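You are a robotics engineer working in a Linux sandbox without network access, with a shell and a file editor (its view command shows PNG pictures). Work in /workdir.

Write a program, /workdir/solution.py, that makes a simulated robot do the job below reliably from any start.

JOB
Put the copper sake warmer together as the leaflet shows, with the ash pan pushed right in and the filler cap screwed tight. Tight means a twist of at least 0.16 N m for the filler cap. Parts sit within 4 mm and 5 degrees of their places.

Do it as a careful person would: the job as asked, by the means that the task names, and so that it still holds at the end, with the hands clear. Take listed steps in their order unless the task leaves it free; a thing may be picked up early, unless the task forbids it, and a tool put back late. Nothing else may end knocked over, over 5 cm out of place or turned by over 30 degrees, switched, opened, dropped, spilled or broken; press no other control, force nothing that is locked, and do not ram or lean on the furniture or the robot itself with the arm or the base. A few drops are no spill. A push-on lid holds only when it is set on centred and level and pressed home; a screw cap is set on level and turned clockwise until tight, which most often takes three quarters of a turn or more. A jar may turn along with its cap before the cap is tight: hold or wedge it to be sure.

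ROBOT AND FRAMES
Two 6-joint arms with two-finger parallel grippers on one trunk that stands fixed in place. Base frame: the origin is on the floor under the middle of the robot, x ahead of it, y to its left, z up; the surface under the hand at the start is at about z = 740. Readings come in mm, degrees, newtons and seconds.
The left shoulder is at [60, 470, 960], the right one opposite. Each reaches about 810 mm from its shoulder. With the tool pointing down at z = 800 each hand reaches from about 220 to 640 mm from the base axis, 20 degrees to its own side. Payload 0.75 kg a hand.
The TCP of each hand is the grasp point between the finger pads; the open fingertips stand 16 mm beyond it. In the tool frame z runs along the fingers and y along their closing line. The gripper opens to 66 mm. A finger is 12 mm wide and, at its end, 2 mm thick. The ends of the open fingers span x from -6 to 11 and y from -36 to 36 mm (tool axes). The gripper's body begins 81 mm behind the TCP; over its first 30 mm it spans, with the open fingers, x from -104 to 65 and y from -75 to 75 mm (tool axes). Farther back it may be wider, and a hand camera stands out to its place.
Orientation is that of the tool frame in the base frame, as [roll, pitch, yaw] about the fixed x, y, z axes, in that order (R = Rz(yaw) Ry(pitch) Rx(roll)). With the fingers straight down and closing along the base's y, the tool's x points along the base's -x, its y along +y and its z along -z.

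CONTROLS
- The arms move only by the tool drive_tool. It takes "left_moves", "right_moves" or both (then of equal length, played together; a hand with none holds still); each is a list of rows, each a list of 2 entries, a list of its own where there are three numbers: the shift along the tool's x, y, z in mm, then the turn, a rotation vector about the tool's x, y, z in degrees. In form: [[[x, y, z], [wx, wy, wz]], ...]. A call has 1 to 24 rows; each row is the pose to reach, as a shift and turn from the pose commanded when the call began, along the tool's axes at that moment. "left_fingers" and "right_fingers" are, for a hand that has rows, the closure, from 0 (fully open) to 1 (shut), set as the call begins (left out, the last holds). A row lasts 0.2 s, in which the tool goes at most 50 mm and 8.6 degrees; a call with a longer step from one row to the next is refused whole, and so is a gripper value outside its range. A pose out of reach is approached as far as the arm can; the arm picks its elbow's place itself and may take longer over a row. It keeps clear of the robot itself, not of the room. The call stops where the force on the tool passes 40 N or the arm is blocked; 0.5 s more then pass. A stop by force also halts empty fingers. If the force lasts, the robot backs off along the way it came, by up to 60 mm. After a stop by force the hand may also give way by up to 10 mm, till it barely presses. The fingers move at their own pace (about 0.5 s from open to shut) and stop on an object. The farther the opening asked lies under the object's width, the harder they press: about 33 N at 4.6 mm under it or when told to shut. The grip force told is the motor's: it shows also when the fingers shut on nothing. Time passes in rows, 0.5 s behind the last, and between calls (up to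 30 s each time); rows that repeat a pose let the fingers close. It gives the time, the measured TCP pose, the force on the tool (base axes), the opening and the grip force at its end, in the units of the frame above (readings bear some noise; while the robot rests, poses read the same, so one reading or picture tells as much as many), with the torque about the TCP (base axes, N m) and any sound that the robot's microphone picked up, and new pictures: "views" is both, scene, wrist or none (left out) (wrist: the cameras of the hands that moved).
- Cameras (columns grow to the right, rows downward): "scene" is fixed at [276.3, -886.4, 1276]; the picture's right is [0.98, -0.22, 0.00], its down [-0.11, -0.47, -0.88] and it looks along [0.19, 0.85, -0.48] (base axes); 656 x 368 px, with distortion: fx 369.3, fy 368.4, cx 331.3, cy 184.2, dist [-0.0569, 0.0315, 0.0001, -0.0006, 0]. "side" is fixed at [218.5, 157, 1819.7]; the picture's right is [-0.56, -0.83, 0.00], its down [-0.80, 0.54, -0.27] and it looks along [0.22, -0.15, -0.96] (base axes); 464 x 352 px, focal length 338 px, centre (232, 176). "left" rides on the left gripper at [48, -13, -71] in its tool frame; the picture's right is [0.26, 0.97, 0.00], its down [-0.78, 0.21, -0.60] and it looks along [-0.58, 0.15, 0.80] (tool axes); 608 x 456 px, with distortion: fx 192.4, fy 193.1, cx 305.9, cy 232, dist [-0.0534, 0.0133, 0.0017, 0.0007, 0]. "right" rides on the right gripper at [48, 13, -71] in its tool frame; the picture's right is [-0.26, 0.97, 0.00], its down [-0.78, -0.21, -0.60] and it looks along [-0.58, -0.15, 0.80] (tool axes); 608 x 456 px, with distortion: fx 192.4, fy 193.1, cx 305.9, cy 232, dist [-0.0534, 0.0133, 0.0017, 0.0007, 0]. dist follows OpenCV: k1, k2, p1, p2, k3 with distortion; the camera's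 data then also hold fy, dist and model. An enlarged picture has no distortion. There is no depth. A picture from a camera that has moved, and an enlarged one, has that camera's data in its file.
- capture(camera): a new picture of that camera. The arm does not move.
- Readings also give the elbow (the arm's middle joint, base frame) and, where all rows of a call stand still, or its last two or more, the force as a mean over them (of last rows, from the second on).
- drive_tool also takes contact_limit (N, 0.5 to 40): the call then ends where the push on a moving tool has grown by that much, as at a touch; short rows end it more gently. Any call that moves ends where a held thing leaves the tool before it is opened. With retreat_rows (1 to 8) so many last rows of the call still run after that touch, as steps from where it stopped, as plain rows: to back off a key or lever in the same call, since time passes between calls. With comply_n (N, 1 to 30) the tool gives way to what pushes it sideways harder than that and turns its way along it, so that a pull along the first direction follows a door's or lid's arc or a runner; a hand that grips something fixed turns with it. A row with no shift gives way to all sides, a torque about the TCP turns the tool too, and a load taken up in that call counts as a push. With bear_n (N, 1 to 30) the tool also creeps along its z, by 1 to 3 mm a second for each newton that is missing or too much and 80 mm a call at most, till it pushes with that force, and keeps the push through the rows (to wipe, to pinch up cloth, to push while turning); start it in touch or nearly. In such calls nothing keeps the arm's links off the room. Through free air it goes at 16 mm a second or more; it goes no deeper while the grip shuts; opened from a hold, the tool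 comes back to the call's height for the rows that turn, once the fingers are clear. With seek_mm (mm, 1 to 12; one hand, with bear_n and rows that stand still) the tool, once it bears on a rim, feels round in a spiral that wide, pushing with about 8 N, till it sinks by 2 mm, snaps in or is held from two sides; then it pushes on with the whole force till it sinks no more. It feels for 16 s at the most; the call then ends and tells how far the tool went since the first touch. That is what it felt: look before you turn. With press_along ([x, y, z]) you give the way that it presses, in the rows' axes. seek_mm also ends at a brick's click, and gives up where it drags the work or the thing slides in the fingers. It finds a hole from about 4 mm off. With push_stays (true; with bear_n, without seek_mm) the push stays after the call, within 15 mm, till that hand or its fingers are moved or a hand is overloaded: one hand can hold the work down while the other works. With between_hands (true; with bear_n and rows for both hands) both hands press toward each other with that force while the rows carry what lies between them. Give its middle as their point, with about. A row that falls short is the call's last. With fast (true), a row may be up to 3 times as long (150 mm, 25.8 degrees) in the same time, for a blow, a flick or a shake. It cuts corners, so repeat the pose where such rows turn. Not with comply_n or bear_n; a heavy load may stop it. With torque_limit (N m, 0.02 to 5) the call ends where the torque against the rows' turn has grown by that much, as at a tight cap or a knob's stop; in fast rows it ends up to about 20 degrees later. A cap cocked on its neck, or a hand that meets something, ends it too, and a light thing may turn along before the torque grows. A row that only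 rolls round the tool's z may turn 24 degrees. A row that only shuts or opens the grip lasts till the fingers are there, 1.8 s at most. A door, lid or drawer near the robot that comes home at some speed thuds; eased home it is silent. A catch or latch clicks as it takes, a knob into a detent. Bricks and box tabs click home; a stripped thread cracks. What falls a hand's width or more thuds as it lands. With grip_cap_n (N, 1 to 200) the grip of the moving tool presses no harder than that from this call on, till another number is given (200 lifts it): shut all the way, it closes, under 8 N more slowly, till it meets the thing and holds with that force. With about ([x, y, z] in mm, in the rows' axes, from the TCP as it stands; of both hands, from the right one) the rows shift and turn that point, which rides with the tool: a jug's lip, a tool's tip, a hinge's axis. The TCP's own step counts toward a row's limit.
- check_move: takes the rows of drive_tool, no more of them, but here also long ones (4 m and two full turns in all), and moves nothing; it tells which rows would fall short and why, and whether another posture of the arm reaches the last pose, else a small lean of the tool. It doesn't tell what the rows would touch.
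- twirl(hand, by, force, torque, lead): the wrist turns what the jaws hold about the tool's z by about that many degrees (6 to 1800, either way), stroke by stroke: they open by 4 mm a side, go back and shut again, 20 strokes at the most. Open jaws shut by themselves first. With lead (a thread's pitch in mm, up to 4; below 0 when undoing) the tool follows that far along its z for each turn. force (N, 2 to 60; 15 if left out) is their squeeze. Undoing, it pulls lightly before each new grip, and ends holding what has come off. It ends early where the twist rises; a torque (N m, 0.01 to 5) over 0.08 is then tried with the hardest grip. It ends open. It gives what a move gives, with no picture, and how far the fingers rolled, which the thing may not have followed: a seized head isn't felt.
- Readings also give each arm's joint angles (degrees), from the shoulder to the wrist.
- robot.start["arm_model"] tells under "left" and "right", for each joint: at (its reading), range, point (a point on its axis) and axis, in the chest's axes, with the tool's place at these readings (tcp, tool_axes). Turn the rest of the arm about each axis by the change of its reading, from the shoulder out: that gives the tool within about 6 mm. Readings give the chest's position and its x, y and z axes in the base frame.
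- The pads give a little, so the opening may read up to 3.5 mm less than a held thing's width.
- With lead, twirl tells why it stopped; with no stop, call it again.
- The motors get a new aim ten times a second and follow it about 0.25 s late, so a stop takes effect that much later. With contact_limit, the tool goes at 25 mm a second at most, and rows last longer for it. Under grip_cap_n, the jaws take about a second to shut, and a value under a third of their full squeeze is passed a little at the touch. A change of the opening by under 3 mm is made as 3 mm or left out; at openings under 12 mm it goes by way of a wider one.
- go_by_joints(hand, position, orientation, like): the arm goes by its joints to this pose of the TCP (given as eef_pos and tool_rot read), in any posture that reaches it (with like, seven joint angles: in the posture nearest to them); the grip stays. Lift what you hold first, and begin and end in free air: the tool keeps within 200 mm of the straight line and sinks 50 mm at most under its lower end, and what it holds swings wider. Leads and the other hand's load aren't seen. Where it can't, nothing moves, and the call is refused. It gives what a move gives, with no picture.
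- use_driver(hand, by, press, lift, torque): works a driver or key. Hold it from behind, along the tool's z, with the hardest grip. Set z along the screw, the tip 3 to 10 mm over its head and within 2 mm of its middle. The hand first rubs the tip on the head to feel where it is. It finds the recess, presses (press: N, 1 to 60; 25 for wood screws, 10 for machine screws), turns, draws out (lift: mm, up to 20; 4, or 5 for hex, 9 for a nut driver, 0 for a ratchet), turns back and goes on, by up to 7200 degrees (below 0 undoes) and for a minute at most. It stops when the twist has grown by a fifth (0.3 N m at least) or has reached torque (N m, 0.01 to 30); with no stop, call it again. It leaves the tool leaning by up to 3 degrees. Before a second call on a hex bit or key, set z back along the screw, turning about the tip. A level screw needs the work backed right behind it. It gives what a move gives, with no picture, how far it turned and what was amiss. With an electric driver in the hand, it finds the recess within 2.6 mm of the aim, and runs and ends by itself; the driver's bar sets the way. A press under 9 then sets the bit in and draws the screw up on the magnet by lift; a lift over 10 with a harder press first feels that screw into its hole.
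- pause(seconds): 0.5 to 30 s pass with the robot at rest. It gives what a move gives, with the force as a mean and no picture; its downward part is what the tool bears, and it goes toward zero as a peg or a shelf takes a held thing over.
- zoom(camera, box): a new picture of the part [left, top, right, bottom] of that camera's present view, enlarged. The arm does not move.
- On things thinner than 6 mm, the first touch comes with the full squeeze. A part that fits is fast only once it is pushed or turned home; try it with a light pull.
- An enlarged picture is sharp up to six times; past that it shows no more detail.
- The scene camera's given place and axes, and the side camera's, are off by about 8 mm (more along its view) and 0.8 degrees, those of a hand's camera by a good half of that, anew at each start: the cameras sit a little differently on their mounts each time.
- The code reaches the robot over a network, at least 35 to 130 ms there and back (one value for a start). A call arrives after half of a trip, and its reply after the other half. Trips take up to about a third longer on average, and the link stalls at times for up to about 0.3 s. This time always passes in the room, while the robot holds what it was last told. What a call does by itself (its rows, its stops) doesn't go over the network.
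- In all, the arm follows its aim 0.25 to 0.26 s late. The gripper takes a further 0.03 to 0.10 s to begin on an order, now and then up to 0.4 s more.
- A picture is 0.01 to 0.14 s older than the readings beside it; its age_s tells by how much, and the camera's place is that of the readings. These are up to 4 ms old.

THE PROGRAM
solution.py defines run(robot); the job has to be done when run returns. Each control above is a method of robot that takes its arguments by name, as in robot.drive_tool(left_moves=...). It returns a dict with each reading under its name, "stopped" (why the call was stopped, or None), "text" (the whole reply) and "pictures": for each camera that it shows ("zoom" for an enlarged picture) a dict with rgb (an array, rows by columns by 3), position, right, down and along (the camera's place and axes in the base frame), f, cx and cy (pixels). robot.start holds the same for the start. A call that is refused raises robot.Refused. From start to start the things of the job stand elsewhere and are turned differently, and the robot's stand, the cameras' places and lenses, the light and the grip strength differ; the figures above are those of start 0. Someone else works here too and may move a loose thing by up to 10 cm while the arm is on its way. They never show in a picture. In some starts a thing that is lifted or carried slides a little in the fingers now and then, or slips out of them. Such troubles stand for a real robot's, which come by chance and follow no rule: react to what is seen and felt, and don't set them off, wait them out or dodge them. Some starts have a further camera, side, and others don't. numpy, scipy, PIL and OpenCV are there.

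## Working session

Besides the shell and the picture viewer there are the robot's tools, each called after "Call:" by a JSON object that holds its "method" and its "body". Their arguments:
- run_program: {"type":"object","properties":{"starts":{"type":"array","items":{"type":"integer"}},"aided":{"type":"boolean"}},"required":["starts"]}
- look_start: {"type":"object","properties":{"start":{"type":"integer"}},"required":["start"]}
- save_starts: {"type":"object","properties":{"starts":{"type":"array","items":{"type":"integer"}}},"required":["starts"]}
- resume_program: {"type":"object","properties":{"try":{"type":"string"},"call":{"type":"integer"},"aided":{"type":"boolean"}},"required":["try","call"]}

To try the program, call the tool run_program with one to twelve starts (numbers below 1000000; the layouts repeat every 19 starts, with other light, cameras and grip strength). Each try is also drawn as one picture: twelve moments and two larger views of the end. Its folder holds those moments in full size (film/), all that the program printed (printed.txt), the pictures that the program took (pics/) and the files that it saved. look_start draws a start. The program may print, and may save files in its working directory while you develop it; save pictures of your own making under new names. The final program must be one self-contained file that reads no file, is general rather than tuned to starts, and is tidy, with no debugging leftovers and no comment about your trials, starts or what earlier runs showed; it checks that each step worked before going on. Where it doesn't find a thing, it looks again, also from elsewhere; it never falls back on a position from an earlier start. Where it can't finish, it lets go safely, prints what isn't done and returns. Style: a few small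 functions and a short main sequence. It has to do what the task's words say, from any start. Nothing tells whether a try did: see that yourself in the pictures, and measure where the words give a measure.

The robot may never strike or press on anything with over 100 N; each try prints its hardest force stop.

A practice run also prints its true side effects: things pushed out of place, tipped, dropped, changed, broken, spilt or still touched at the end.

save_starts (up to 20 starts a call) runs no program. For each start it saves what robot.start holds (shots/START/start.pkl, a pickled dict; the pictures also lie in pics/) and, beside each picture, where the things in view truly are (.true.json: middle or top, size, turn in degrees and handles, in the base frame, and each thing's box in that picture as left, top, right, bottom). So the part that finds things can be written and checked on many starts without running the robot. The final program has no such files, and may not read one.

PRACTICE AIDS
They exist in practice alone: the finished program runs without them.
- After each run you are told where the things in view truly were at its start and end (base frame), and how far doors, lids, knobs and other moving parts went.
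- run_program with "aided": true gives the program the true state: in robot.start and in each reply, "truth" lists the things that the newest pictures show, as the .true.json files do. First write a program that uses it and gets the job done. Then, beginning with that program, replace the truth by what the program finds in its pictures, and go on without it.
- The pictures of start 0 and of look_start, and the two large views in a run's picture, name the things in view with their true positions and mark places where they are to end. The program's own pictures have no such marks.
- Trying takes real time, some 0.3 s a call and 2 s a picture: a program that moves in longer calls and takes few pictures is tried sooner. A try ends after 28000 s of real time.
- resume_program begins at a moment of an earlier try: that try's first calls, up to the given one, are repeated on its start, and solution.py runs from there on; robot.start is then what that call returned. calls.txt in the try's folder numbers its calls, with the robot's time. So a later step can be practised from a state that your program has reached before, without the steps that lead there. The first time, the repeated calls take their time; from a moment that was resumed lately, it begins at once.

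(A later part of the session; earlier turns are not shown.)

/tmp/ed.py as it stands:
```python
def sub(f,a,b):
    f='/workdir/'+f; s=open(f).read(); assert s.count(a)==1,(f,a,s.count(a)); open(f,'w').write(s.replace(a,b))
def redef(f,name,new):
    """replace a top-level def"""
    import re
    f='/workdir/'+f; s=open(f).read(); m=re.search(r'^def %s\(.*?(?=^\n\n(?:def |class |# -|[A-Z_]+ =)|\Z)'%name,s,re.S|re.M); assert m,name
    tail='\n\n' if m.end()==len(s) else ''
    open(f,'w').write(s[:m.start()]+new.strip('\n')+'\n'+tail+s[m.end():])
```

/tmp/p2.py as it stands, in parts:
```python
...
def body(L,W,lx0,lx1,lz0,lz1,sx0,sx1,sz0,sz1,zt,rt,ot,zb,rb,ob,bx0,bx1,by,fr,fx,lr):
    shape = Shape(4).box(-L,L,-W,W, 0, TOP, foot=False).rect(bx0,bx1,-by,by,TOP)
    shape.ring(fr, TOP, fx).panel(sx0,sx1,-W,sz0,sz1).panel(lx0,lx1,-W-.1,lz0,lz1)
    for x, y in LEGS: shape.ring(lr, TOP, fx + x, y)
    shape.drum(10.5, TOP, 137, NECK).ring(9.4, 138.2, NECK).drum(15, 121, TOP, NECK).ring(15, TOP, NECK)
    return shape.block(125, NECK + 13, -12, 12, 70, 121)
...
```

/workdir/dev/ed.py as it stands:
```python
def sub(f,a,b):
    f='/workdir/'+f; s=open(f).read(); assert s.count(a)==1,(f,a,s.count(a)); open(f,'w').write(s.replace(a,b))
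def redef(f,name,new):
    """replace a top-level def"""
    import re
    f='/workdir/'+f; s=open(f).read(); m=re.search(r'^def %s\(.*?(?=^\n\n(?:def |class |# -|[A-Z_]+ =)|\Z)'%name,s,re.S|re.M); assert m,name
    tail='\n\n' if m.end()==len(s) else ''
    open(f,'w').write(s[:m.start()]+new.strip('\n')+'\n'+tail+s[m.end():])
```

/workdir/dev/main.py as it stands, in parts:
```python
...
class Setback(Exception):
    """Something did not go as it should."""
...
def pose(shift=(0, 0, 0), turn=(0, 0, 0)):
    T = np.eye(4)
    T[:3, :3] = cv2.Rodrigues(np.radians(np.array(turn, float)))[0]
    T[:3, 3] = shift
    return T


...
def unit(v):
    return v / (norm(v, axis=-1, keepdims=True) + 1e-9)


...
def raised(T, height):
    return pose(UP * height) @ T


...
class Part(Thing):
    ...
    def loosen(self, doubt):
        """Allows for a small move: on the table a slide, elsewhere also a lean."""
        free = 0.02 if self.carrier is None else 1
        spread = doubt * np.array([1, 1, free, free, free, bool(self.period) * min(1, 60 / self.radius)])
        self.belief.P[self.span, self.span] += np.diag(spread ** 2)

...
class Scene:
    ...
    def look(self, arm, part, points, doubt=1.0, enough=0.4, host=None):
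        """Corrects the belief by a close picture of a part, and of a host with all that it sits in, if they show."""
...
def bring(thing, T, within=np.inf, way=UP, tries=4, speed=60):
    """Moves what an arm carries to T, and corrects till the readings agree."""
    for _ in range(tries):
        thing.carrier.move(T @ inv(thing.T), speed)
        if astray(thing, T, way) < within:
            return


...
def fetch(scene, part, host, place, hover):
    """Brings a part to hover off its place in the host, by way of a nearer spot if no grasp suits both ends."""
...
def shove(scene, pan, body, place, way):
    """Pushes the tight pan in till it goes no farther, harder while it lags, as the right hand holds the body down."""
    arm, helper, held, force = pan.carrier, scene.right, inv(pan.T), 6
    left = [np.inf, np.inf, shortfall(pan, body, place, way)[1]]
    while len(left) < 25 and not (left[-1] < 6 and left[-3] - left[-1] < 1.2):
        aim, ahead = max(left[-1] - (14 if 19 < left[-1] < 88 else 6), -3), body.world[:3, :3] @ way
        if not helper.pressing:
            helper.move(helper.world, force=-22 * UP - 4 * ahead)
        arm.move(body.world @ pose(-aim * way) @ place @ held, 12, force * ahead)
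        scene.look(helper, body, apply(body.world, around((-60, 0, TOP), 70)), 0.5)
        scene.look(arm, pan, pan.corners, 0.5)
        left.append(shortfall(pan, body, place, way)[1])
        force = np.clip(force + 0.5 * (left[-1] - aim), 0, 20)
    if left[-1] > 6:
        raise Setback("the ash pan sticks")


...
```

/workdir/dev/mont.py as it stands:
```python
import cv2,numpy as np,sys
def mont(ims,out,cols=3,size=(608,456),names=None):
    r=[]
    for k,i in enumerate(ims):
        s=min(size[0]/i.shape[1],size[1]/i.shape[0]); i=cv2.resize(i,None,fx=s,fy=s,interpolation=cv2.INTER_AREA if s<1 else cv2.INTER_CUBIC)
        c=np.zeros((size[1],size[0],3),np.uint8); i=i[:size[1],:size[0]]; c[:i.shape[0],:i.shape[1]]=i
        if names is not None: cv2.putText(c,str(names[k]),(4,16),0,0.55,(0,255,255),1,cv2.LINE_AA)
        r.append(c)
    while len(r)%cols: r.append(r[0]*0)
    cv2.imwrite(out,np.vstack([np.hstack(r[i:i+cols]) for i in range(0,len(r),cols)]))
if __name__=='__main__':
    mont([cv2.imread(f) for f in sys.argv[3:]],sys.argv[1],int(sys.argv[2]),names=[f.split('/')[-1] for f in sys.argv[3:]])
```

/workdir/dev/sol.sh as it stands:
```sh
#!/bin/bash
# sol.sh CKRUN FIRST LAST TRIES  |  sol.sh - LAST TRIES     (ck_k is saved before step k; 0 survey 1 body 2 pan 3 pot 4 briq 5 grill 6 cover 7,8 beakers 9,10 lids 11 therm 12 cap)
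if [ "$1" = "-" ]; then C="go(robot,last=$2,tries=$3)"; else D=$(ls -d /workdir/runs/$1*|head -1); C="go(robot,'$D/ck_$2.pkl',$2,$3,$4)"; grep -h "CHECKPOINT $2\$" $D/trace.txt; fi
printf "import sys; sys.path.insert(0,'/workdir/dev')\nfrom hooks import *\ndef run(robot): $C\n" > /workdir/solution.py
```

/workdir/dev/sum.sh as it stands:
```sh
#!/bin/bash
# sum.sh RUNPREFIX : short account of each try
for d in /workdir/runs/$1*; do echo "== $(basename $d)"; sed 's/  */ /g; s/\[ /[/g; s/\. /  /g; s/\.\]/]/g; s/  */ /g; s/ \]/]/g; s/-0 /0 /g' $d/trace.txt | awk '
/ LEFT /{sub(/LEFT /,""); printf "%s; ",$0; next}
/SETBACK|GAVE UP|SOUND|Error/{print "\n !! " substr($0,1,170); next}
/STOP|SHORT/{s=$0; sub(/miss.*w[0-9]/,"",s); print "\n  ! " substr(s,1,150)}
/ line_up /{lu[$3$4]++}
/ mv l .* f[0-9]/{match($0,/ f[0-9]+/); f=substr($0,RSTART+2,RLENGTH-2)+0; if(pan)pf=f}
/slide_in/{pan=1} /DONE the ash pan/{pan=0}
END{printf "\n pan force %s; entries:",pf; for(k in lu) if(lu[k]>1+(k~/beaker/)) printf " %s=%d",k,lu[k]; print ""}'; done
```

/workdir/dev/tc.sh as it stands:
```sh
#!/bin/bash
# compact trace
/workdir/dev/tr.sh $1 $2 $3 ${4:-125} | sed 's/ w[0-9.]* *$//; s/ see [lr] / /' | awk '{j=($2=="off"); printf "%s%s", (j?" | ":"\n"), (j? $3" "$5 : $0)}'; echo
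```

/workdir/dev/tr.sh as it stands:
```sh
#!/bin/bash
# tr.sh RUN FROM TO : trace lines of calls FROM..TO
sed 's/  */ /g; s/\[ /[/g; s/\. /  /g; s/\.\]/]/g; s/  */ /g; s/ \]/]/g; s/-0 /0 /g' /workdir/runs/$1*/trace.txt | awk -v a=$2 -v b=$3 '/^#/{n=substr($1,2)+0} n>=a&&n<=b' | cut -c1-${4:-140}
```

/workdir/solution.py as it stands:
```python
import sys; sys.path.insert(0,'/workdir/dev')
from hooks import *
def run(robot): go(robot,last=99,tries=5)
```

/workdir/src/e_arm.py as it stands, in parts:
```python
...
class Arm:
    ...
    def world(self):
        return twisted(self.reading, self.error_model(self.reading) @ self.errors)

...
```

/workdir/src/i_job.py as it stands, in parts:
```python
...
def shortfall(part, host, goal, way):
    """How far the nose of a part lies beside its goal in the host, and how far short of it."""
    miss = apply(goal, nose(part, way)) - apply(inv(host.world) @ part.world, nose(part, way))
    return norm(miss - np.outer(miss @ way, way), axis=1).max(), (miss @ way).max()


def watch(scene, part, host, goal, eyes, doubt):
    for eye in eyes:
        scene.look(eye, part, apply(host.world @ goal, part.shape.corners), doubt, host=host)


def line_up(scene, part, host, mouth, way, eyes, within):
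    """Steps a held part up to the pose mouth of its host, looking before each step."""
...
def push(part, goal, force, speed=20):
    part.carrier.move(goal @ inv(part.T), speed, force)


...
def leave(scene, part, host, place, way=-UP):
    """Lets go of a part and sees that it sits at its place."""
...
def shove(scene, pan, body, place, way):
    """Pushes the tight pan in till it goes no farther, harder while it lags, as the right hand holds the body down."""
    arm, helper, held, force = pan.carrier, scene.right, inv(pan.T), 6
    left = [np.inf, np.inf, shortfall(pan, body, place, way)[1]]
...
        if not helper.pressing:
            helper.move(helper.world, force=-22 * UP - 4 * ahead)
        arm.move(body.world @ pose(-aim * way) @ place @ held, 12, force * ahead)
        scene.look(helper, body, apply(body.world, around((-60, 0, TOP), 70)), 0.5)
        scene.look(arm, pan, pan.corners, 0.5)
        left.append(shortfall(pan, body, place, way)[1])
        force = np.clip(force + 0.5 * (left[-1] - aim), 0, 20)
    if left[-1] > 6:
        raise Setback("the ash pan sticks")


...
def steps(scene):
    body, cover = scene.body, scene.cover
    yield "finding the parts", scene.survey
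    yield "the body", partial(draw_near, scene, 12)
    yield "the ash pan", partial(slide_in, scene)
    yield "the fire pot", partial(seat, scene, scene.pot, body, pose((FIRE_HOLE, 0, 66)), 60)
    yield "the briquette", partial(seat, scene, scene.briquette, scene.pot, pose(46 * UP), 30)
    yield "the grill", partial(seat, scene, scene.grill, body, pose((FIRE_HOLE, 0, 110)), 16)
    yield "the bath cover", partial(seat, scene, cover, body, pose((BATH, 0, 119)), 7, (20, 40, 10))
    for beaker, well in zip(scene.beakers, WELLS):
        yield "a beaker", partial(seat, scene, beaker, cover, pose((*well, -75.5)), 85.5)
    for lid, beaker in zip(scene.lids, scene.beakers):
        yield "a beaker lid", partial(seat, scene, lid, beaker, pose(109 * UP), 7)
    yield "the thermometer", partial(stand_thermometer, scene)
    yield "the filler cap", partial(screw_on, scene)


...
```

```bash
cd /workdir && dev/tc.sh 046 165 230 130 | grep -v "fingers\|^#[0-9]* body 0.[89]"
```

```text
#166 mv r [3 2 -4] miss [1.4 0 3 0.5 -0.1 0.2] F [-13 -14 1]
#167 mv r [-1 0 -3] miss [2.4 0.2 2.8 0.6 -0.3 -0.4] F [-1 -1 2]
#168 mv r [-2 0 -3] miss [1.6 -0.2 1.1 0.1 -0.6 -0.2] F [7 8 7]
#169 grip 0 -> 0.0 | 0.8 95.8
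#170 mv r [0 0 0] miss [-3.2 -0.7 -0.5 -1.6 1.5 0.6] F [-3 -16 26] w0.0 f22 
#171 mv l [5 -3 2] miss [-4.4 1 -2.5 -0.1 0.7 0.4] F [-18 15 6] w15.3 f6 
#173 ash pan 0.80 n73 [0.2 0.4 0.5 0.4 -0.1 0] | 4.1 93.9
#174 mv l [6 -2 3] miss [-6.2 1.3 -2.5 -0.3 1 0.7] F [-20 16 4] w15.3 f8 
#176 ash pan 0.84 n72 [0 -0.2 0.6 0.9 -0.1 0.1] | 2.4 93.7
#177 mv l [5 -1 3] miss [-4.1 -0.3 -1.5 -0.7 1 0.8] F [-20 16 -4] w15.3 f11 
#179 ash pan 0.90 n73 [0 -0.2 0.1 0.1 0 -0.1] | 1.3 91.1
#180 mv l [5 -1 2] miss [0.1 -2.2 -0.9 -1.3 0.3 0.8] F [-20 18 6] w15.3 f13 
#182 ash pan 0.90 n74 [0 -0.3 -0.3 -0.4 0.1 -0.1] | 2.3 84.5
#183 mv l [12 -5 2] miss [-0.8 -1.4 -2.3 -1.1 0.4 0.6] F [-22 18 6] w15.3 f12 
#185 ash pan 0.89 n70 [-0.1 -0.1 0.2 0.2 0.3 0.1] | 1.2 70.9
#186 mv l [12 -5 3] miss [-0.6 -1.3 -3 -1.3 0.4 0.5] F [-24 19 3] w15.3 f13 
#188 ash pan 0.90 n71 [0 0 0.2 0.4 0.2 -0.1] | 1.2 57.8
#189 mv l [11 -5 4] miss [-0.3 -1 -2.8 -1.3 0.1 0.5] F [-24 19 3] w15.3 f13 
#191 ash pan 0.88 n71 [0 -0.2 0.1 0.1 0.3 -0.1] | 2.0 44.5
#192 mv l [11 -6 3] miss [1 -1.4 -1.8 -1.6 -0.2 0.2] F [-26 19 2] w15.3 f13 
#194 ash pan 0.89 n73 [0 -0.4 -0.2 -0.6 0.1 -0.1] | 2.5 29.7
#195 mv l [11 -6 2] miss [2.1 -2.2 -1.2 -1.5 -0.1 0.4] F [-26 18 6] w15.3 f13 
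#197 ash pan 0.89 n75 [0 -0.4 -0.1 -0.5 0.1 0] | 2.1 13.8
#198 mv l [4 -2 2] miss [2 -1.8 -1.2 -1.5 -0.5 0.3] F [-23 19 6] w15.3 f12 
#200 ash pan 0.89 n74 [0 -0.2 -0.1 -0.3 -0.2 0] | 1.8 6.1
#201 mv l [4 -2 2] miss [-0.1 -1 -1.3 -1.1 0 0.2] F [-28 21 8] w15.3 f11 
#203 ash pan 0.89 n66 [-0.1 0 0.1 0.2 -0.1 0.2] | 1.2 1.0
#204 mv l [2 -1 2] miss [-2.9 1.2 -1 -0.9 -0.1 0.3] F [-4 6 5] w15.3 f12 STOP at 40 N (the readings are from after the stop); the 
#206 ash pan 0.88 n67 [0 -0.1 0.1 0.1 -0.1 -0] | 1.6 1.4
#207 mv r [0 0 0] miss [-2.6 2.5 -1.7 -1.3 1.3 0.7] F [-6 -15 25] w0.0 f22 
#208 mv l [3 -2 1] miss [-1.8 1.5 -1.6 -1 -0.1 -0.1] F [-4 3 5] w15.3 f14 STOP at 40 N (the readings are from after the stop); the
#210 ash pan 0.86 n67 [0 -0.4 0.3 0.1 0.2 0] | 1.8 1.3
#210 leave ash pan body
#211 mv l [0 0 0] miss [-0.7 -0.3 0.4 0 -0.1 0] F [1 -1 3]
#212 grip 34 -> 34.3
#213 mv l [-13 8 42] miss [-0.3 0.3 -3.4 0.2 0 -0.1] F [8 -8 -7]
#214 ash pan 0.85 n142 [0.4 0.4 -1.3 0.7 -1.1 -0.1] | 0.7 0.1
#214 LEFT ash pan [0.3 0.2 -0.7 0.7 -0.7 -0]
#215 mv r [0 0 0] miss [0.8 0.7 1.3 0.2 -0.2 -0] F [-9 -11 2]
#216 grip 30 -> 29.9
#217 mv r [-13 -15 39] miss [-1.5 0.3 -6.6 -0.3 0.6 0.1] F [13 16 -3]
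#217 DONE the ash pan
#217 CHECKPOINT 3
#218 mv l [0 0 167] miss [-2.3 2.4 1.4 -0.6 0.1 0.3] F [2 -1 -5]
#219 mv l [-116 335 69] miss [2.5 -0.7 0.6 -1 -0.4 -0.1] F [2 -1 -7]
#220 mv r [0 0 61] miss [0.3 0.9 -1.5 0.2 0.1 -0.1] F [0 -1 -6]
#221 mv r [-102 -244 36] miss [-1.3 -1.1 4 0.8 -0.1 0] F [8 6 -0]
#222 mv r [-101 -243 32] miss [-0.8 1.5 -0.8 1 -0.2 -0.1] F [9 1 3]
```

```bash
cd /workdir/dev && cat > _e.py <<'E'
from ed import *
sub('src/i_job.py','''    while len(left) < 25 and not (left[-1] < 6 and left[-3] - left[-1] < 1.2):
        aim, ahead = max(left[-1] - (14 if 19 < left[-1] < 88 else 6), -3), body.world[:3, :3] @ way
''','''    while len(left) < 25 and left[-1] > (6 if left[-3] - left[-1] < 1.2 else 1.6):
        aim, ahead = max(left[-1] - (14 if 19 < left[-1] < 88 else 6), -1), body.world[:3, :3] @ way
''')
E
python3 _e.py; ./sol.sh - 99 5
```

```text
(no output)
```

Call:
{"method": "run_program", "body": {"starts": [16,17,18,19,21,22]}}

```text
start 16: the program ran to its end; ended at 564 s after 360 calls; force stops 1, the hardest at 40 N; side effects: none; picture: runs/047_start16/film.png
truly, at the start (base frame, mm): copper warmer body middle [602.0, -95.0, 809.0], turned -71.0 degrees; ash pan middle [486.0, 143.0, 755.0], turned -83.0 degrees; iron fire pot middle [528.0, 336.0, 778.0], turned -104.0 degrees; charcoal briquette middle [527.0, 258.0, 763.0], turned -89.0 degrees; snack grill middle [649.0, 168.0, 772.0], turned -7.0 degrees; bath cover middle [463.0, -401.0, 757.0], turned -79.0 degrees; tin beaker middle [618.0, -319.0, 798.0], turned -87.0 degrees; beaker lid middle [420.0, -146.0, 754.0], turned -75.0 degrees; tin beaker middle [675.0, -391.0, 798.0], turned -82.0 degrees; beaker lid middle [319.0, -110.0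, 754.0], turned -98.0 degrees; sake thermometer middle [629.0, 354.0, 786.0], turned -90.0 degrees; filler cap middle [410.0, 7.0, 749.0], turned -79.0 degrees
truly, at the end (base frame, mm): copper warmer body middle [458.0, -14.0, 809.0], turned -121.0 degrees; ash pan middle [470.0, 94.0, 768.0], turned -120.0 degrees; iron fire pot middle [507.0, 72.0, 844.0], turned -128.0 degrees; charcoal briquette middle [508.0, 71.0, 875.0], turned -104.0 degrees; snack grill middle [649.0, 168.0, 772.0], turned -7.0 degrees; bath cover middle [463.0, -401.0, 757.0], turned -79.0 degrees; tin beaker middle [618.0, -319.0, 798.0], turned -87.0 degrees; beaker lid middle [375.0, -221.0, 754.0], turned -90.0 degrees; tin beaker middle [675.0, -391.0, 798.0], turned -82.0 degrees; beaker lid middle [277.0, -121.0, 754.0], turned -99.0 degrees; sake thermometer middle [629.0, 354.0, 786.0], turned -90.0 degrees; filler cap middle [318.0, -177.0, 749.0], turned -94.0 degrees
#143 the left arm does not get through
#356 the grill is out of reach
#359 the grill is out of reach
#359 the grill is out of reach
#359 the grill is out of reach
GAVE UP the grill #359 the grill is out of reach

start 17: the program ran to its end; ended at 486 s after 298 calls; force stops 0; side effects: none; picture: runs/047_start17/film.png
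truly, at the start (base frame, mm): copper warmer body middle [613.0, -89.0, 809.0], turned -78.0 degrees; ash pan middle [426.0, 189.0, 755.0], turned -98.0 degrees; iron fire pot middle [526.0, 333.0, 778.0], turned -80.0 degrees; charcoal briquette middle [414.0, 282.0, 763.0], turned -73.0 degrees; snack grill middle [639.0, 253.0, 772.0], turned -14.0 degrees; bath cover middle [441.0, -354.0, 757.0], turned -98.0 degrees; tin beaker middle [682.0, -325.0, 798.0], turned -71.0 degrees; beaker lid middle [357.0, -17.0, 754.0], turned -75.0 degrees; tin beaker middle [571.0, -438.0, 798.0], turned -58.0 degrees; beaker lid middle [391.0, -111.0, 754.0], turned -81.0 degrees; sake thermometer middle [629.0, 354.0, 786.0], turned -90.0 degrees; filler cap middle [446.0, -31.0, 749.0], turned -109.0 degrees
truly, at the end (base frame, mm): copper warmer body middle [456.0, -17.0, 809.0], turned -123.0 degrees; ash pan middle [471.0, 91.0, 768.0], turned -123.0 degrees; iron fire pot middle [509.0, 67.0, 844.0], turned -115.0 degrees; charcoal briquette middle [509.0, 67.0, 875.0], turned -91.0 degrees; snack grill middle [639.0, 253.0, 772.0], turned -14.0 degrees; bath cover middle [441.0, -354.0, 757.0], turned -98.0 degrees; tin beaker middle [682.0, -325.0, 798.0], turned -71.0 degrees; beaker lid middle [285.0, -116.0, 754.0], turned -75.0 degrees; tin beaker middle [571.0, -438.0, 798.0], turned -58.0 degrees; beaker lid middle [383.0, -217.0, 754.0], turned -96.0 degrees; sake thermometer middle [629.0, 354.0, 786.0], turned -90.0 degrees; filler cap middle [324.0, -177.0, 749.0], turned -109.0 degrees
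#293 the grill is out of reach
#296 the grill is out of reach
#296 the grill is out of reach
#296 the grill is out of reach
GAVE UP the grill #296 the grill is out of reach

start 18: the program ran to its end; ended at 860 s after 596 calls; force stops 0; side effects: none; picture: runs/047_start18/film.png
truly, at the start (base frame, mm): copper warmer body middle [592.0, -54.0, 809.0], turned -82.0 degrees; ash pan middle [387.0, 102.0, 755.0], turned -96.0 degrees; iron fire pot middle [516.0, 306.0, 778.0], turned -101.0 degrees; charcoal briquette middle [543.0, 194.0, 763.0], turned -109.0 degrees; snack grill middle [653.0, 243.0, 772.0], turned 4.0 degrees; bath cover middle [491.0, -398.0, 757.0], turned -91.0 degrees; tin beaker middle [635.0, -288.0, 798.0], turned -121.0 degrees; beaker lid middle [401.0, -77.0, 754.0], turned -60.0 degrees; tin beaker middle [632.0, -374.0, 798.0], turned -61.0 degrees; beaker lid middle [339.0, -176.0, 754.0], turned -83.0 degrees; sake thermometer middle [629.0, 354.0, 786.0], turned -90.0 degrees; filler cap middle [413.0, 11.0, 749.0], turned -105.0 degrees
truly, at the end (base frame, mm): copper warmer body middle [455.0, -29.0, 809.0], turned -115.0 degrees; ash pan middle [457.0, 80.0, 768.0], turned -115.0 degrees; iron fire pot middle [497.0, 62.0, 844.0], turned -126.0 degrees; charcoal briquette middle [497.0, 61.0, 875.0], turned -120.0 degrees; snack grill middle [498.0, 61.0, 882.0], turned 65.0 degrees; bath cover middle [446.0, -51.0, 876.0], turned -115.0 degrees; tin beaker middle [452.0, -92.0, 842.0], turned -86.0 degrees; beaker lid middle [452.0, -92.0, 907.0], turned -55.0 degrees; tin beaker middle [481.0, -31.0, 842.0], turned -26.0 degrees; beaker lid middle [481.0, -31.0, 907.0], turned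 -95.0 degrees; sake thermometer middle [397.0, -68.0, 841.0], turned -117.0 degrees; filler cap middle [397.0, -153.0, 876.0], turned 118.0 degrees
#223 the fire pot is not where it was

start 19: the program ran to its end; ended at 1172 s after 942 calls; force stops 1, the hardest at 40 N; side effects: none; picture: runs/047_start19/film.png
truly, at the start (base frame, mm): copper warmer body middle [568.0, -74.0, 809.0], turned -84.0 degrees; ash pan middle [412.0, 155.0, 755.0], turned -95.0 degrees; iron fire pot middle [546.0, 289.0, 778.0], turned -104.0 degrees; charcoal briquette middle [412.0, 253.0, 763.0], turned -69.0 degrees; snack grill middle [594.0, 175.0, 772.0], turned 5.0 degrees; bath cover middle [380.0, -369.0, 757.0], turned -106.0 degrees; tin beaker middle [607.0, -323.0, 798.0], turned -64.0 degrees; beaker lid middle [387.0, -62.0, 754.0], turned -103.0 degrees; tin beaker middle [611.0, -430.0, 798.0], turned -95.0 degrees; beaker lid middle [411.0, -153.0, 754.0], turned -59.0 degrees; sake thermometer middle [629.0, 354.0, 786.0], turned -90.0 degrees; filler cap middle [433.0, 33.0, 749.0], turned -89.0 degrees
truly, at the end (base frame, mm): copper warmer body middle [456.0, -26.0, 809.0], turned -115.0 degrees; ash pan middle [457.0, 83.0, 768.0], turned -115.0 degrees; iron fire pot middle [499.0, 64.0, 844.0], turned -130.0 degrees; charcoal briquette middle [501.0, 63.0, 875.0], turned -79.0 degrees; snack grill middle [499.0, 64.0, 882.0], turned 65.0 degrees; bath cover middle [446.0, -47.0, 876.0], turned -115.0 degrees; tin beaker middle [454.0, -87.0, 842.0], turned -29.0 degrees; beaker lid middle [483.0, -27.0, 907.0], turned -128.0 degrees; tin beaker middle [483.0, -27.0, 842.0], turned -49.0 degrees; beaker lid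 middle [455.0, -86.0, 907.0], turned -54.0 degrees; sake thermometer middle [398.0, -64.0, 841.0], turned -117.0 degrees; filler cap middle [397.0, -150.0, 876.0], turned -38.0 degrees
#308 the grill is not where it was
#446 the bath cover does not go in
#530 the bath cover does not go in
#618 the bath cover does not go in
#892 the filler cap does not sit in its place

start 21: the program ran to its end; ended at 1248 s after 966 calls; force stops 0; side effects: none; picture: runs/047_start21/film.png
truly, at the start (base frame, mm): copper warmer body middle [563.0, -55.0, 809.0], turned -94.0 degrees; ash pan middle [530.0, 188.0, 755.0], turned -90.0 degrees; iron fire pot middle [527.0, 315.0, 778.0], turned -111.0 degrees; charcoal briquette middle [328.0, 192.0, 763.0], turned -103.0 degrees; snack grill middle [739.0, 222.0, 772.0], turned 12.0 degrees; bath cover middle [452.0, -389.0, 757.0], turned -75.0 degrees; tin beaker middle [588.0, -270.0, 798.0], turned -110.0 degrees; beaker lid middle [352.0, -30.0, 754.0], turned -88.0 degrees; tin beaker middle [632.0, -370.0, 798.0], turned -112.0 degrees; beaker lid middle [346.0, -107.0, 754.0], turned -79.0 degrees; sake thermometer middle [629.0, 354.0, 786.0], turned -90.0 degrees; filler cap middle [413.0, -46.0, 749.0], turned -99.0 degrees
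truly, at the end (base frame, mm): copper warmer body middle [454.0, -10.0, 809.0], turned -121.0 degrees; ash pan middle [467.0, 98.0, 768.0], turned -121.0 degrees; iron fire pot middle [504.0, 76.0, 844.0], turned -141.0 degrees; charcoal briquette middle [504.0, 75.0, 875.0], turned -103.0 degrees; snack grill middle [505.0, 74.0, 882.0], turned -121.0 degrees; bath cover middle [442.0, -32.0, 876.0], turned -121.0 degrees; tin beaker middle [480.0, -16.0, 842.0], turned -86.0 degrees; beaker lid middle [444.0, -74.0, 907.0], turned -103.0 degrees; tin beaker middle [445.0, -73.0, 842.0], turned -92.0 degrees; beaker lid middle [480.0, -15.0, 907.0], turned -123.0 degrees; sake thermometer middle [392.0, -46.0, 841.0], turned -122.0 degrees; filler cap middle [385.0, -129.0, 876.0], turned -99.0 degrees
#32 the ash pan is not where it was
#475 the bath cover does not go in
#573 the bath cover does not go in
#665 the bath cover does not go in
#745 the beaker is not where it was

start 22: the program ran to its end; ended at 991 s after 627 calls; force stops 0; side effects: none; picture: runs/047_start22/film.png
truly, at the start (base frame, mm): copper warmer body middle [656.0, 55.0, 809.0], turned -95.0 degrees; ash pan middle [390.0, 239.0, 755.0], turned -87.0 degrees; iron fire pot middle [529.0, 416.0, 778.0], turned -115.0 degrees; charcoal briquette middle [459.0, 324.0, 763.0], turned -98.0 degrees; snack grill middle [702.0, 308.0, 772.0], turned 10.0 degrees; bath cover middle [470.0, -297.0, 757.0], turned -125.0 degrees; tin beaker middle [617.0, -195.0, 798.0], turned -96.0 degrees; beaker lid middle [352.0, 74.0, 754.0], turned -106.0 degrees; tin beaker middle [616.0, -316.0, 798.0], turned -83.0 degrees; beaker lid middle [373.0, -79.0, 754.0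], turned -53.0 degrees; sake thermometer middle [629.0, 454.0, 786.0], turned -90.0 degrees; filler cap middle [468.0, 67.0, 749.0], turned -66.0 degrees
truly, at the end (base frame, mm): copper warmer body middle [471.0, 2.0, 809.0], turned -112.0 degrees; ash pan middle [467.0, 110.0, 768.0], turned -112.0 degrees; iron fire pot middle [508.0, 93.0, 844.0], turned -139.0 degrees; charcoal briquette middle [509.0, 92.0, 875.0], turned -121.0 degrees; snack grill middle [509.0, 94.0, 882.0], turned 68.0 degrees; bath cover middle [462.0, -21.0, 876.0], turned -112.0 degrees; tin beaker middle [498.0, 1.0, 842.0], turned -89.0 degrees; beaker lid middle [472.0, -59.0, 907.0], turned -146.0 degrees; tin beaker middle [472.0, -59.0, 842.0], turned -61.0 degrees; beaker lid middle [498.0, 1.0, 907.0], turned -87.0 degrees; sake thermometer middle [415.0, -41.0, 841.0], turned -113.0 degrees; filler cap middle [420.0, -126.0, 876.0], turned 91.0 degrees
#73 the beaker lid is not where it was
#264 the fire pot is not where it was
```

```bash
cd /workdir; dev/sum.sh 047 | grep -v '^$' | sed 's/(the readings.*//' | cut -c1-520
```

```text
== 047_start16
  ! #143 mv l [-2 0 -31] 4.3 STOP at 40 N 
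 !! #143 SETBACK the left arm does not get through
#273 ash pan [0.2 0.1 -0.6 0.4 -0.9 -0]; #321 fire pot [-0.8 -0.2 -0.3 -0.1 0.2 0]; #356 briquette [0.4 -0.2 0.3 0.5 0.1 0]; 
 !! #356 SETBACK the grill is out of reach
 !! #359 SETBACK the grill is out of reach
 !! #359 SETBACK the grill is out of reach
 !! #359 SETBACK the grill is out of reach
 !! #359 GAVE UP the grill the grill is out of reach
 pan force 8; entries: firepot=2
== 047_start17
#223 ash pan [-0.2 -1.1 0.3 0.3 -0.3 0]; #263 fire pot [-0.7 -0.7 0.1 -0.1 0.1 0]; #293 briquette [0.4 -0.1 -0.3 0.7 0.1 -0]; 
 !! #293 SETBACK the grill is out of reach
 !! #296 SETBACK the grill is out of reach
 !! #296 SETBACK the grill is out of reach
 !! #296 SETBACK the grill is out of reach
 !! #296 GAVE UP the grill the grill is out of reach
 pan force 9; entries:
== 047_start18
#212 ash pan [-0.2 -0.2 0.1 0.3 -0.2 0]; 
 !! #223 SETBACK the fire pot is not where it was
#258 fire pot [0.5 -0.3 0.7 -0.1 0.4 0]; #288 briquette [-0.7 0.1 0.4 0.3 -0.1 -0]; #317 grill [0.6 0 0.3 0.1 -0.4 0.1]; #364 bath cover [0 0.4 0 -0.3 -0.2 -0.1]; #391 beaker [0.2 -0.2 0.2 -0.6 0.1 -0]; #430 beaker [-1.3 0 -1 0.1 0.6 -0]; #457 beaker lid [0.3 0 0.3 0.4 0 -0]; #485 beaker lid [0.2 -0.6 1.9 0.1 -0.1 0]; #521 thermometer [-0.4 0.6 0.6 0 -0.2 -0]; #594 filler cap [0.3 -0.8 -0.3 -0.1 0.2 -0]; 
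 pan force 12; entries: beakerbath=3 bathcover=3
== 047_start19
#243 ash pan [-0.4 -0.6 -0.4 -0.2 0.6 0.1]; #276 fire pot [0.6 -0.1 0.6 -0.1 0.6 -0]; #303 briquette [1.1 -0.1 0.3 0.3 0.1 0]; 
 !! #308 SETBACK the grill is not where it was
#344 grill [0.4 -0.3 0.9 0.3 -0.3 -0.1]; 
 !! #446 SETBACK the bath cover does not go in
 !! #530 SETBACK the bath cover does not go in
 !! #618 SETBACK the bath cover does not go in
#676 bath cover [0.1 0.2 0 1.3 1.2 -0.1]; #703 beaker [-0.6 -0.3 -3.6 0 1.2 0]; #732 beaker [-0.4 0.2 -0.5 0.1 1.1 -0]; #774 beaker lid [-0.1 -0.1 2 -0.2 0.3 0]; #801 beaker lid [0.2 0.1 0.8 0.6 -0.5 0]; #844 thermometer [-0.1 0.8 0 0.2 0.2 0]; #892 filler cap [-0.1 0.7 4 0.5 0.3 -0]; 
 !! #892 SETBACK the filler cap does not sit in its place
#940 filler cap [0.5 -0.7 0.5 -0.6 -0.4 -0]; 
 pan force 9; entries: bathcover=30 fillercap=2 beakerlid=3
== 047_start21
 !! #32 SETBACK the ash pan is not where it was
#249 ash pan [-0.4 -0.5 -1.4 -0.1 0.5 -0]; #285 fire pot [-0.5 -0.3 0.1 -0.2 -0.1 -0]; #317 briquette [-0.5 -0.5 0.2 0.4 0 -0]; #368 grill [0.3 -0.1 0.8 -0.4 0.4 -0]; 
 !! #475 SETBACK the bath cover does not go in
 !! #573 SETBACK the bath cover does not go in
 !! #665 SETBACK the bath cover does not go in
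#733 bath cover [0.3 0.5 -0.7 0 0.1 -0]; 
  ! #745 mv r [0 0 60] .0 STOP w 6 (right hand): the held thing left the tool; the commanded pose is now the measured one 
 !! #745 SETBACK the beaker is not where it was
#781 beaker [0 -0.8 0.3 -0.3 0 -0]; #812 beaker [-1.2 -0.6 0.6 -0.5 0.1 -0]; #840 beaker lid [0 -0.2 0.2 0.7 0.2 -0]; #870 beaker lid [0 -0.3 0 0.3 -0.2 -0]; #904 thermometer [0.1 0.6 0.7 0 -0.3 0]; #964 filler cap [-0.6 0.2 -0.4 0 0.4 0]; 
 pan force 7; entries: bathcover=28
== 047_start22
 !! #73 SETBACK the beaker lid is not where it was
#248 ash pan [0 -0.2 0.1 -0.4 -0.8 0]; 
  ! #264 mv l [0 0 60] .0 STOP ow 7 (left hand): the held thing left the tool; the commanded pose is now the measured one 
 !! #264 SETBACK the fire pot is not where it was
#307 fire pot [0 -0.6 0.4 0 0.7 -0]; #335 briquette [0.7 -0.6 0.3 0.7 0.1 0]; #385 grill [0.3 -0.1 0.7 0.4 -0.2 0]; #418 bath cover [-0.7 0.1 -0.3 -0.3 0 -0]; #445 beaker [1 -0.4 0.2 -0.3 0.1 0]; #473 beaker [-0.7 0.5 0.8 -0.3 0.5 0]; #502 beaker lid [-0.2 0 0.1 0.2 -0.1 0]; #529 beaker lid [0 -0.3 0.4 0.6 -0.2 -0]; #562 thermometer [0.1 0.7 0.7 0.5 0.2 0]; #625 filler cap [0.7 -1 1 -0.1 -0.1 -0]; 
 pan force 12; entries:
```

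```bash
cd /workdir && dev/tc.sh 047_start19 356 446 125 | grep -v "fingers\|hidden\|line_up" | awk '/ f2/{print; p=1; next} p&&/bath cover/{print; p=0; next} /body 0/&&n++<6' | cut -c1-120; echo;  dev/tc.sh 047_start21 380 475 125 | grep -v "fingers\|hidden\|line_up" | awk '/ f2/{print; p=1; next} p&&/bath cover/{print; p=0; next} /body 0/&&n++<6' | cut -c1-120; dev/tc.sh 047_start21 720 733 | grep -v "fingers\|hidden\|line_up"; python3 dev/mont.py /tmp/m.jpg 2 $(ls runs/047_start21/ov/3[89]*.jpg runs/047_start21/ov/40*.jpg | sed -n '2p;3p;6p;7p')
```

```text
#362 body 0.77 n80 [0.5 -0.6 -0.3 0 0 0]
#363 body 0.81 n80 [0 -0.2 -0.1 0 0 0]
#367 body 0.89 n17 [0.3 0.2 0.2 0 0 -0.1]
#371 body 0.95 n21 [0.1 0.2 0.1 0 0 -0]
#372 mv r [-1 0 -7] miss [-0.4 -0.9 1 -0.1 0.1 -0.1] F [3 2 5] w13.4 f2 
#373 body 0.78 n26 [0.3 0.3 -0.3 0 0 0]
#373 bath cover 0.69 n304 [0.2 -0.4 0.5 -1 -1.2 0.5] | 2.2 0.3
#377 body 0.98 n17 [-0.2 0.2 0.2 0 0 0]
#386 mv r [0 0 -8] miss [-0.9 -0.6 1.4 -0.1 0.1 0.1] F [0 0 5] w13.4 f2 
#387 bath cover 0.71 n304 [0.2 -0.4 0.6 -0.7 -0.8 0.3] | 2.2 -0.1
#398 mv r [0 0 -8] miss [-0.8 0 2.4 -0.1 -0.1 0] F [-5 -4 6] w13.4 f2 
#399 bath cover 0.64 n319 [0.4 0.2 0.5 0.5 -1.5 -0.1] | 1.4 1.3
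#410 mv r [1 1 -8] miss [-0.7 -0.7 1.7 0 0 0.1] F [-2 -1 4] w13.4 f2 
#411 bath cover 0.71 n321 [0.2 -0.5 0.3 -0.9 -0.9 0.2] | 1.9 -0.3
#418 mv r [1 -1 -8] miss [-1.9 0.6 2.9 0.2 0.2 0.4] F [0 0 11] w13.4 f2 
#419 bath cover 0.78 n322 [0 -0.1 -0.1 -0.3 -0.1 0] | 2.5 -1.0
#424 mv r [0 0 -8] miss [-0.2 -1 0.6 0.1 0.3 -0.1] F [-5 -6 4] w13.4 f2 
#425 bath cover 0.67 n324 [0.9 -0.1 0.7 -0.4 -3 0.2] | 2.3 0.6
#438 mv r [-1 0 -6] miss [-0.1 0.2 0.4 -0.1 0 0.4] F [0 0 6] w13.4 f2 
#439 bath cover 0.68 n313 [0.6 -0.2 0.9 -0.2 -1.8 0.1] | 1.3 -0.5
#444 mv r [0 0 -6] miss [-1.5 -0.5 1.1 0 0.5 0.1] F [1 3 6] w13.4 f2 
#445 bath cover 0.77 n321 [0.2 0 0.1 0 -0.9 -0] | 2.0 -1.2

#385 body 0.95 n80 [0.9 0 -0.2 0 0 -0.1]
#386 body 0.96 n81 [-0.1 -0.1 0 0 0 0]
#408 body 0.95 n35 [-0.3 0.1 0 0 0 0]

#720 bath cover 0.79 n340 [0 0 0 0 0 0] | 0.8 6.0
#721 mv r [1 -1 -3] miss [0.3 0.6 1.1 0 0.1 -0.3] F [-7 -8 1]
#722 bath cover 0.81 n340 [0 0 0 0 0 -0] | 1.1 4.3
#723 mv r [0 0 -2] miss [0.1 2.3 2.7 0.6 -0.3 0.2] F [-6 -5 3]
#724 bath cover 0.80 n340 [0 0 0 0 0 -0] | 2.3 6.1
#725 mv r [1 -2 -3] miss [1.2 0.6 1.2 0.1 -0.1 -0.1] F [-4 -4 2]
#726 bath cover 0.81 n340 [0 0 0 0 0 -0] | 0.7 4.4
#727 mv r [1 1 -8] miss [0.6 0.2 -1.4 -0.1 0 0] F [-2 -3 3] w13.5 f3 
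#728 body 0.72 n27 [0.1 0.1 1 0 0 0]
#728 bath cover 0.79 n341 [0 0 0 0 -0.1 -0] | 0.4 -5.6
#729 mv r [0 0 -3] miss [0.6 0.1 1.3 -0.1 -0.2 0.1] F [1 2 2] w13.5 f1 
#729 leave bath cover body
#730 mv r [0 0 0] miss [0 0.1 -0.1 0 0 -0] F [-2 -2 2]
#731 grip 34 -> 33.5
#732 mv r [-14 -23 32] miss [0.3 -0.1 3.6 0.5 -0.6 0.2] F [8 9 -6]
#733 body 0.86 n68 [-0.6 -0.2 -0.2 0 0 0]
#733 bath cover 0.84 n256 [0.5 0.6 -0.5 0 0 -0.1] | 0.7 -0.6
#733 LEFT bath cover [0.3 0.5 -0.7 0 0.1 -0]
#733 DONE the bath cover
#733 CHECKPOINT 7
#733 seat beaker bath cover
#733 take right beaker tilt30 hd15
```

View /tmp/m.jpg

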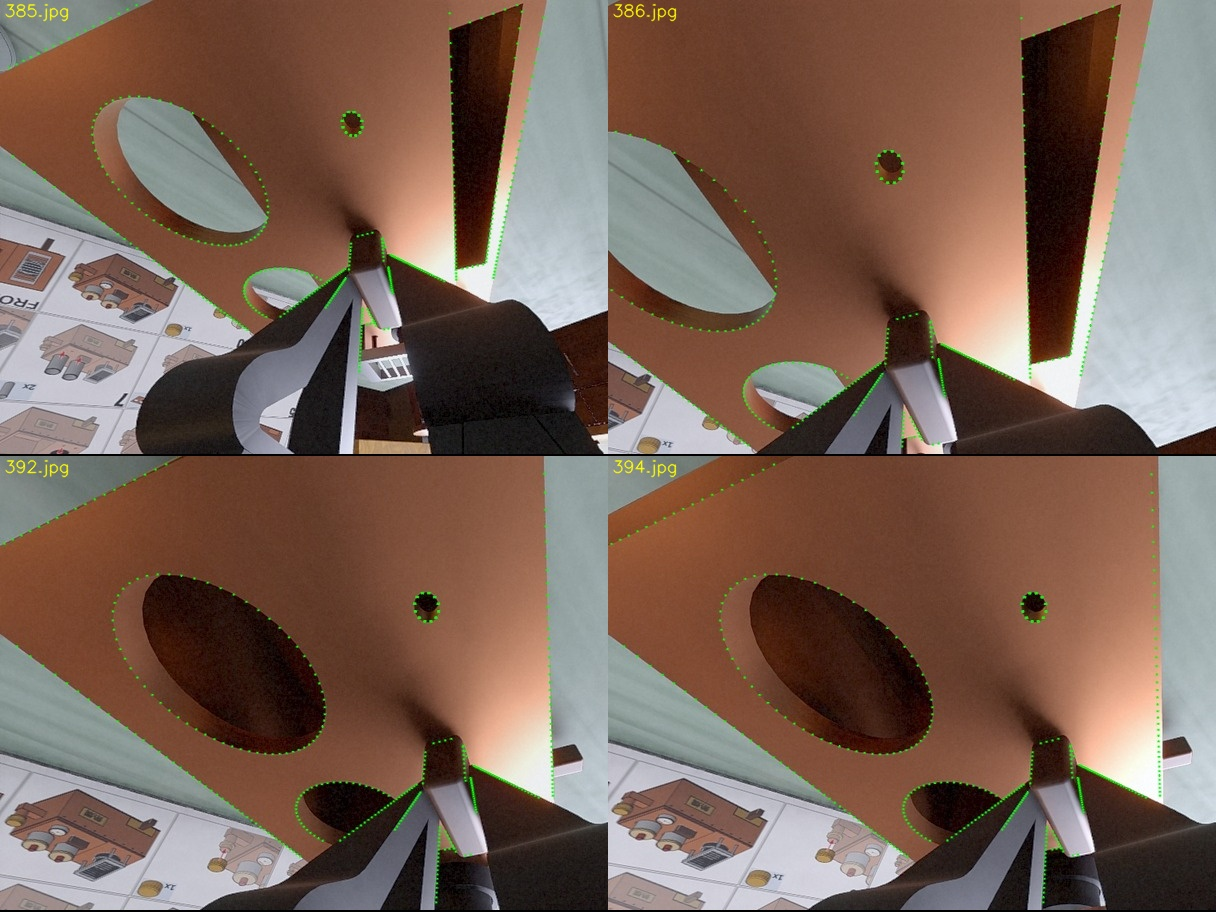

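```bash
cd /workdir/dev && cat > _e.py <<'E'
from ed import *
redef('src/i_job.py','enter','''
def enter(scene, part, host, mouth, way, eyes, within, force=2.5, corner=0 * UP):
    """Gets the nose of a held part into its opening, and tries again a little aside if it meets the rim.

    A wide part first dips the given corner in, and slides against the walls there.
    """
    def press(goal, lean):
        push(part, host.world @ goal, host.world[:3, :3] @ (force * way + lean * corner), 8)

    for attempt in range(8):
        aside = np.cross(way, RANDOM.normal(0, 0.25 * min(attempt, 3), 3)) - 4.5 * corner
        start = pose(aside) @ mouth @ pose(turn=2.5 * np.cross(corner, way))
        line_up(scene, part, host, start, way, eyes, within)
        if corner.any():
            press(pose(2 * way) @ start, 0)
            press(pose(2 * way + 5 * corner) @ start, 3.5)
        press(pose(4 * way) @ mouth, 2.5)
        watch(scene, part, host, mouth, eyes[:1], 0.7)
        if shortfall(part, host, mouth, way)[1] < -3.2:
            return
        bring(part, host.world @ pose(-5 * way) @ start, speed=30)
        part.loosen(0.7)
    raise Setback(f"the {part.name} does not go in")
''')
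redef('src/i_job.py','seat','''
def seat(scene, part, host, place, depth, corner=0 * UP):
    """Lowers a part by depth into its place in the host. A wide part first uncovers the corner it is to dip into."""
    place = fetch(scene, part, host, place, host.world[:3, :3] @ ((depth + 30) * UP - 45 * corner))
    scene.look(part.arm, part, np.vstack([part.corners, host.corners]), host=host)
    enter(scene, part, host, raised(place, depth), -UP, [part.arm], 0.9 + norm(corner) / 2, corner=corner)
    push(part, host.world @ raised(place, -2), -UP, 30)
    leave(scene, part, host, place)
''')
sub('src/i_job.py','pose((BATH, 0, 119)), 7, (20, 40, 10))','pose((BATH, 0, 119)), 7, unit(np.array([-1, -1, 0])))')
E
python3 _e.py; ./sol.sh 047_start21 6 6 2
```

```text
#368 CHECKPOINT 6
```

```bash
cd /workdir/dev && sed -i 's/(depth + 30) \* UP - 45/(depth + 25) * UP - 45/' ../src/i_job.py; grep -h "CHECKPOINT 6$" ../runs/047_start19/trace.txt
```

```text
#344 CHECKPOINT 6
```

Call:
{"method": "resume_program", "body": {"try": "047_start21", "call": 368}}

```text
start 21: the program ran to its end; ended at 625 s after 33 calls; force stops 0; side effects: none; picture: runs/048_start21/film.png
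truly, at the start (base frame, mm): copper warmer body middle [563.0, -55.0, 809.0], turned -94.0 degrees; ash pan middle [530.0, 188.0, 755.0], turned -90.0 degrees; iron fire pot middle [527.0, 315.0, 778.0], turned -111.0 degrees; charcoal briquette middle [328.0, 192.0, 763.0], turned -103.0 degrees; snack grill middle [739.0, 222.0, 772.0], turned 12.0 degrees; bath cover middle [452.0, -389.0, 757.0], turned -75.0 degrees; tin beaker middle [588.0, -270.0, 798.0], turned -110.0 degrees; beaker lid middle [352.0, -30.0, 754.0], turned -88.0 degrees; tin beaker middle [632.0, -370.0, 798.0], turned -112.0 degrees; beaker lid middle [346.0, -107.0, 754.0], turned -79.0 degrees; sake thermometer middle [629.0, 354.0, 786.0], turned -90.0 degrees; filler cap middle [413.0, -46.0, 749.0], turned -99.0 degrees
truly, at the end (base frame, mm): copper warmer body middle [456.0, -10.0, 809.0], turned -120.0 degrees; ash pan middle [467.0, 98.0, 768.0], turned -120.0 degrees; iron fire pot middle [505.0, 77.0, 844.0], turned -140.0 degrees; charcoal briquette middle [504.0, 76.0, 875.0], turned -102.0 degrees; snack grill middle [506.0, 75.0, 882.0], turned -120.0 degrees; bath cover middle [443.0, -30.0, 876.0], turned -120.0 degrees; tin beaker middle [588.0, -270.0, 798.0], turned -110.0 degrees; beaker lid middle [317.0, -202.0, 754.0], turned -103.0 degrees; tin beaker middle [632.0, -370.0, 798.0], turned -112.0 degrees; beaker lid middle [275.0, -123.0, 754.0], turned -64.0 degrees; sake thermometer middle [629.0, 354.0, 786.0], turned -90.0 degrees; filler cap middle [418.0, -224.0, 749.0], turned -115.0 degrees
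```

```bash
cd /workdir && dev/tc.sh 048 384 440 130 | grep -v "fingers\|hidden" | head -60; cd dev; ./sol.sh 047_start19 6 6 2
```

```text
#384 body 0.77 n108 [0.5 0.2 -0.1 0 0.1 -0.1]
#384 bath cover 0.82 n278 [-1 -0.6 -2.9 -1 3.3 0.1]
#384 line_up bath cover body
#385 body 0.88 n104 [-0.3 -0.1 0.1 0 0 -0]
#385 bath cover 0.80 n244 [-0.1 0.1 -0.2 0 0.1 -0] | 41.1 25.6
#386 mv r [-10 42 -9] miss [2.9 -0.1 -1 -0.1 0 -0.4] F [-9 -11 -4]
#387 body 0.96 n30 [0 -0.1 0 0 0 0.1]
#387 bath cover 0.83 n279 [0 0.1 -0.1 0 0 0] | 2.8 9.2
#388 mv r [-2 0 -5] miss [-0.5 0.2 -3.4 -0.2 0.1 0.2] F [18 22 -2]
#389 body 0.96 n27 [0 0 0 0 0 0]
#389 bath cover 0.85 n278 [0 0 0 0 -0.1 -0] | 1.3 1.0
#390 mv r [1 0 -2] miss [-1 -0.4 2.7 -0.3 0.2 0.2] F [8 10 -1] w13.5 f3 
#391 mv r [0 5 -3] miss [0.3 0.1 2 -0.2 -0.6 0.1] F [-3 -12 3] w13.5 f4 
#392 mv r [0 -2 -2] miss [-0.3 0.3 -1.6 -0.4 -0.4 0.2] F [16 16 -2] w13.5 f4 
#393 bath cover 0.70 n278 [0 0 -0.2 0 0 -0.2] | 0.6 -4.1
#394 mv r [1 0 -4] miss [0.6 0 2.2 0.4 -0.4 0.1] F [12 13 8] w13.5 f1 
#394 leave bath cover body
#395 mv r [0 0 0] miss [0.1 0.1 -0.1 0.1 -0.1 -0] F [2 2 -1]
#396 grip 34 -> 33.5
#397 mv r [-4 -7 44] miss [-0.3 -0.2 4.6 0 -0.4 0.3] F [2 3 -5]
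#398 body 0.91 n58 [0.1 -0.2 0 0 0 -0.1]
#398 bath cover 0.85 n242 [-0.4 -0.1 0.1 -0.1 -0.1 0.1] | 0.2 0.4
#398 LEFT bath cover [0 -0.1 0.1 -0.1 -0.1 0.1]
#398 DONE the bath cover
#398 CHECKPOINT 7
#399 mv r [0 0 37] miss [1.2 -2 -2.8 -0.3 -0.1 -0.2] F [-10 -12 -5]
#400 mv r [-62 -232 36] miss [-1.3 0 4.2 0.7 -0.6 -0] F [9 8 1]
#401 mv r [-61 -232 32] miss [-1.6 -1.2 0.5 1.1 0.2 0.1] F [9 1 2]
#344 CHECKPOINT 6
```

Call:
{"method": "resume_program", "body": {"try": "047_start19", "call": 344}}

```text
start 19: the program ran to its end; ended at 562 s after 39 calls; force stops 0; side effects: none; picture: runs/049_start19/film.png
truly, at the start (base frame, mm): copper warmer body middle [568.0, -74.0, 809.0], turned -84.0 degrees; ash pan middle [412.0, 155.0, 755.0], turned -95.0 degrees; iron fire pot middle [546.0, 289.0, 778.0], turned -104.0 degrees; charcoal briquette middle [412.0, 253.0, 763.0], turned -69.0 degrees; snack grill middle [594.0, 175.0, 772.0], turned 5.0 degrees; bath cover middle [380.0, -369.0, 757.0], turned -106.0 degrees; tin beaker middle [607.0, -323.0, 798.0], turned -64.0 degrees; beaker lid middle [387.0, -62.0, 754.0], turned -103.0 degrees; tin beaker middle [611.0, -430.0, 798.0], turned -95.0 degrees; beaker lid middle [411.0, -153.0, 754.0], turned -59.0 degrees; sake thermometer middle [629.0, 354.0, 786.0], turned -90.0 degrees; filler cap middle [433.0, 33.0, 749.0], turned -89.0 degrees
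truly, at the end (base frame, mm): copper warmer body middle [457.0, -26.0, 809.0], turned -115.0 degrees; ash pan middle [458.0, 83.0, 768.0], turned -114.0 degrees; iron fire pot middle [500.0, 64.0, 844.0], turned -130.0 degrees; charcoal briquette middle [501.0, 64.0, 875.0], turned -79.0 degrees; snack grill middle [500.0, 65.0, 882.0], turned 65.0 degrees; bath cover middle [446.0, -48.0, 876.0], turned -115.0 degrees; tin beaker middle [607.0, -323.0, 798.0], turned -64.0 degrees; beaker lid middle [283.0, -117.0, 754.0], turned -88.0 degrees; tin beaker middle [611.0, -430.0, 798.0], turned -95.0 degrees; beaker lid middle [381.0, -218.0, 754.0], turned -59.0 degrees; sake thermometer middle [629.0, 354.0, 786.0], turned -90.0 degrees; filler cap middle [324.0, -176.0, 749.0], turned -75.0 degrees
```

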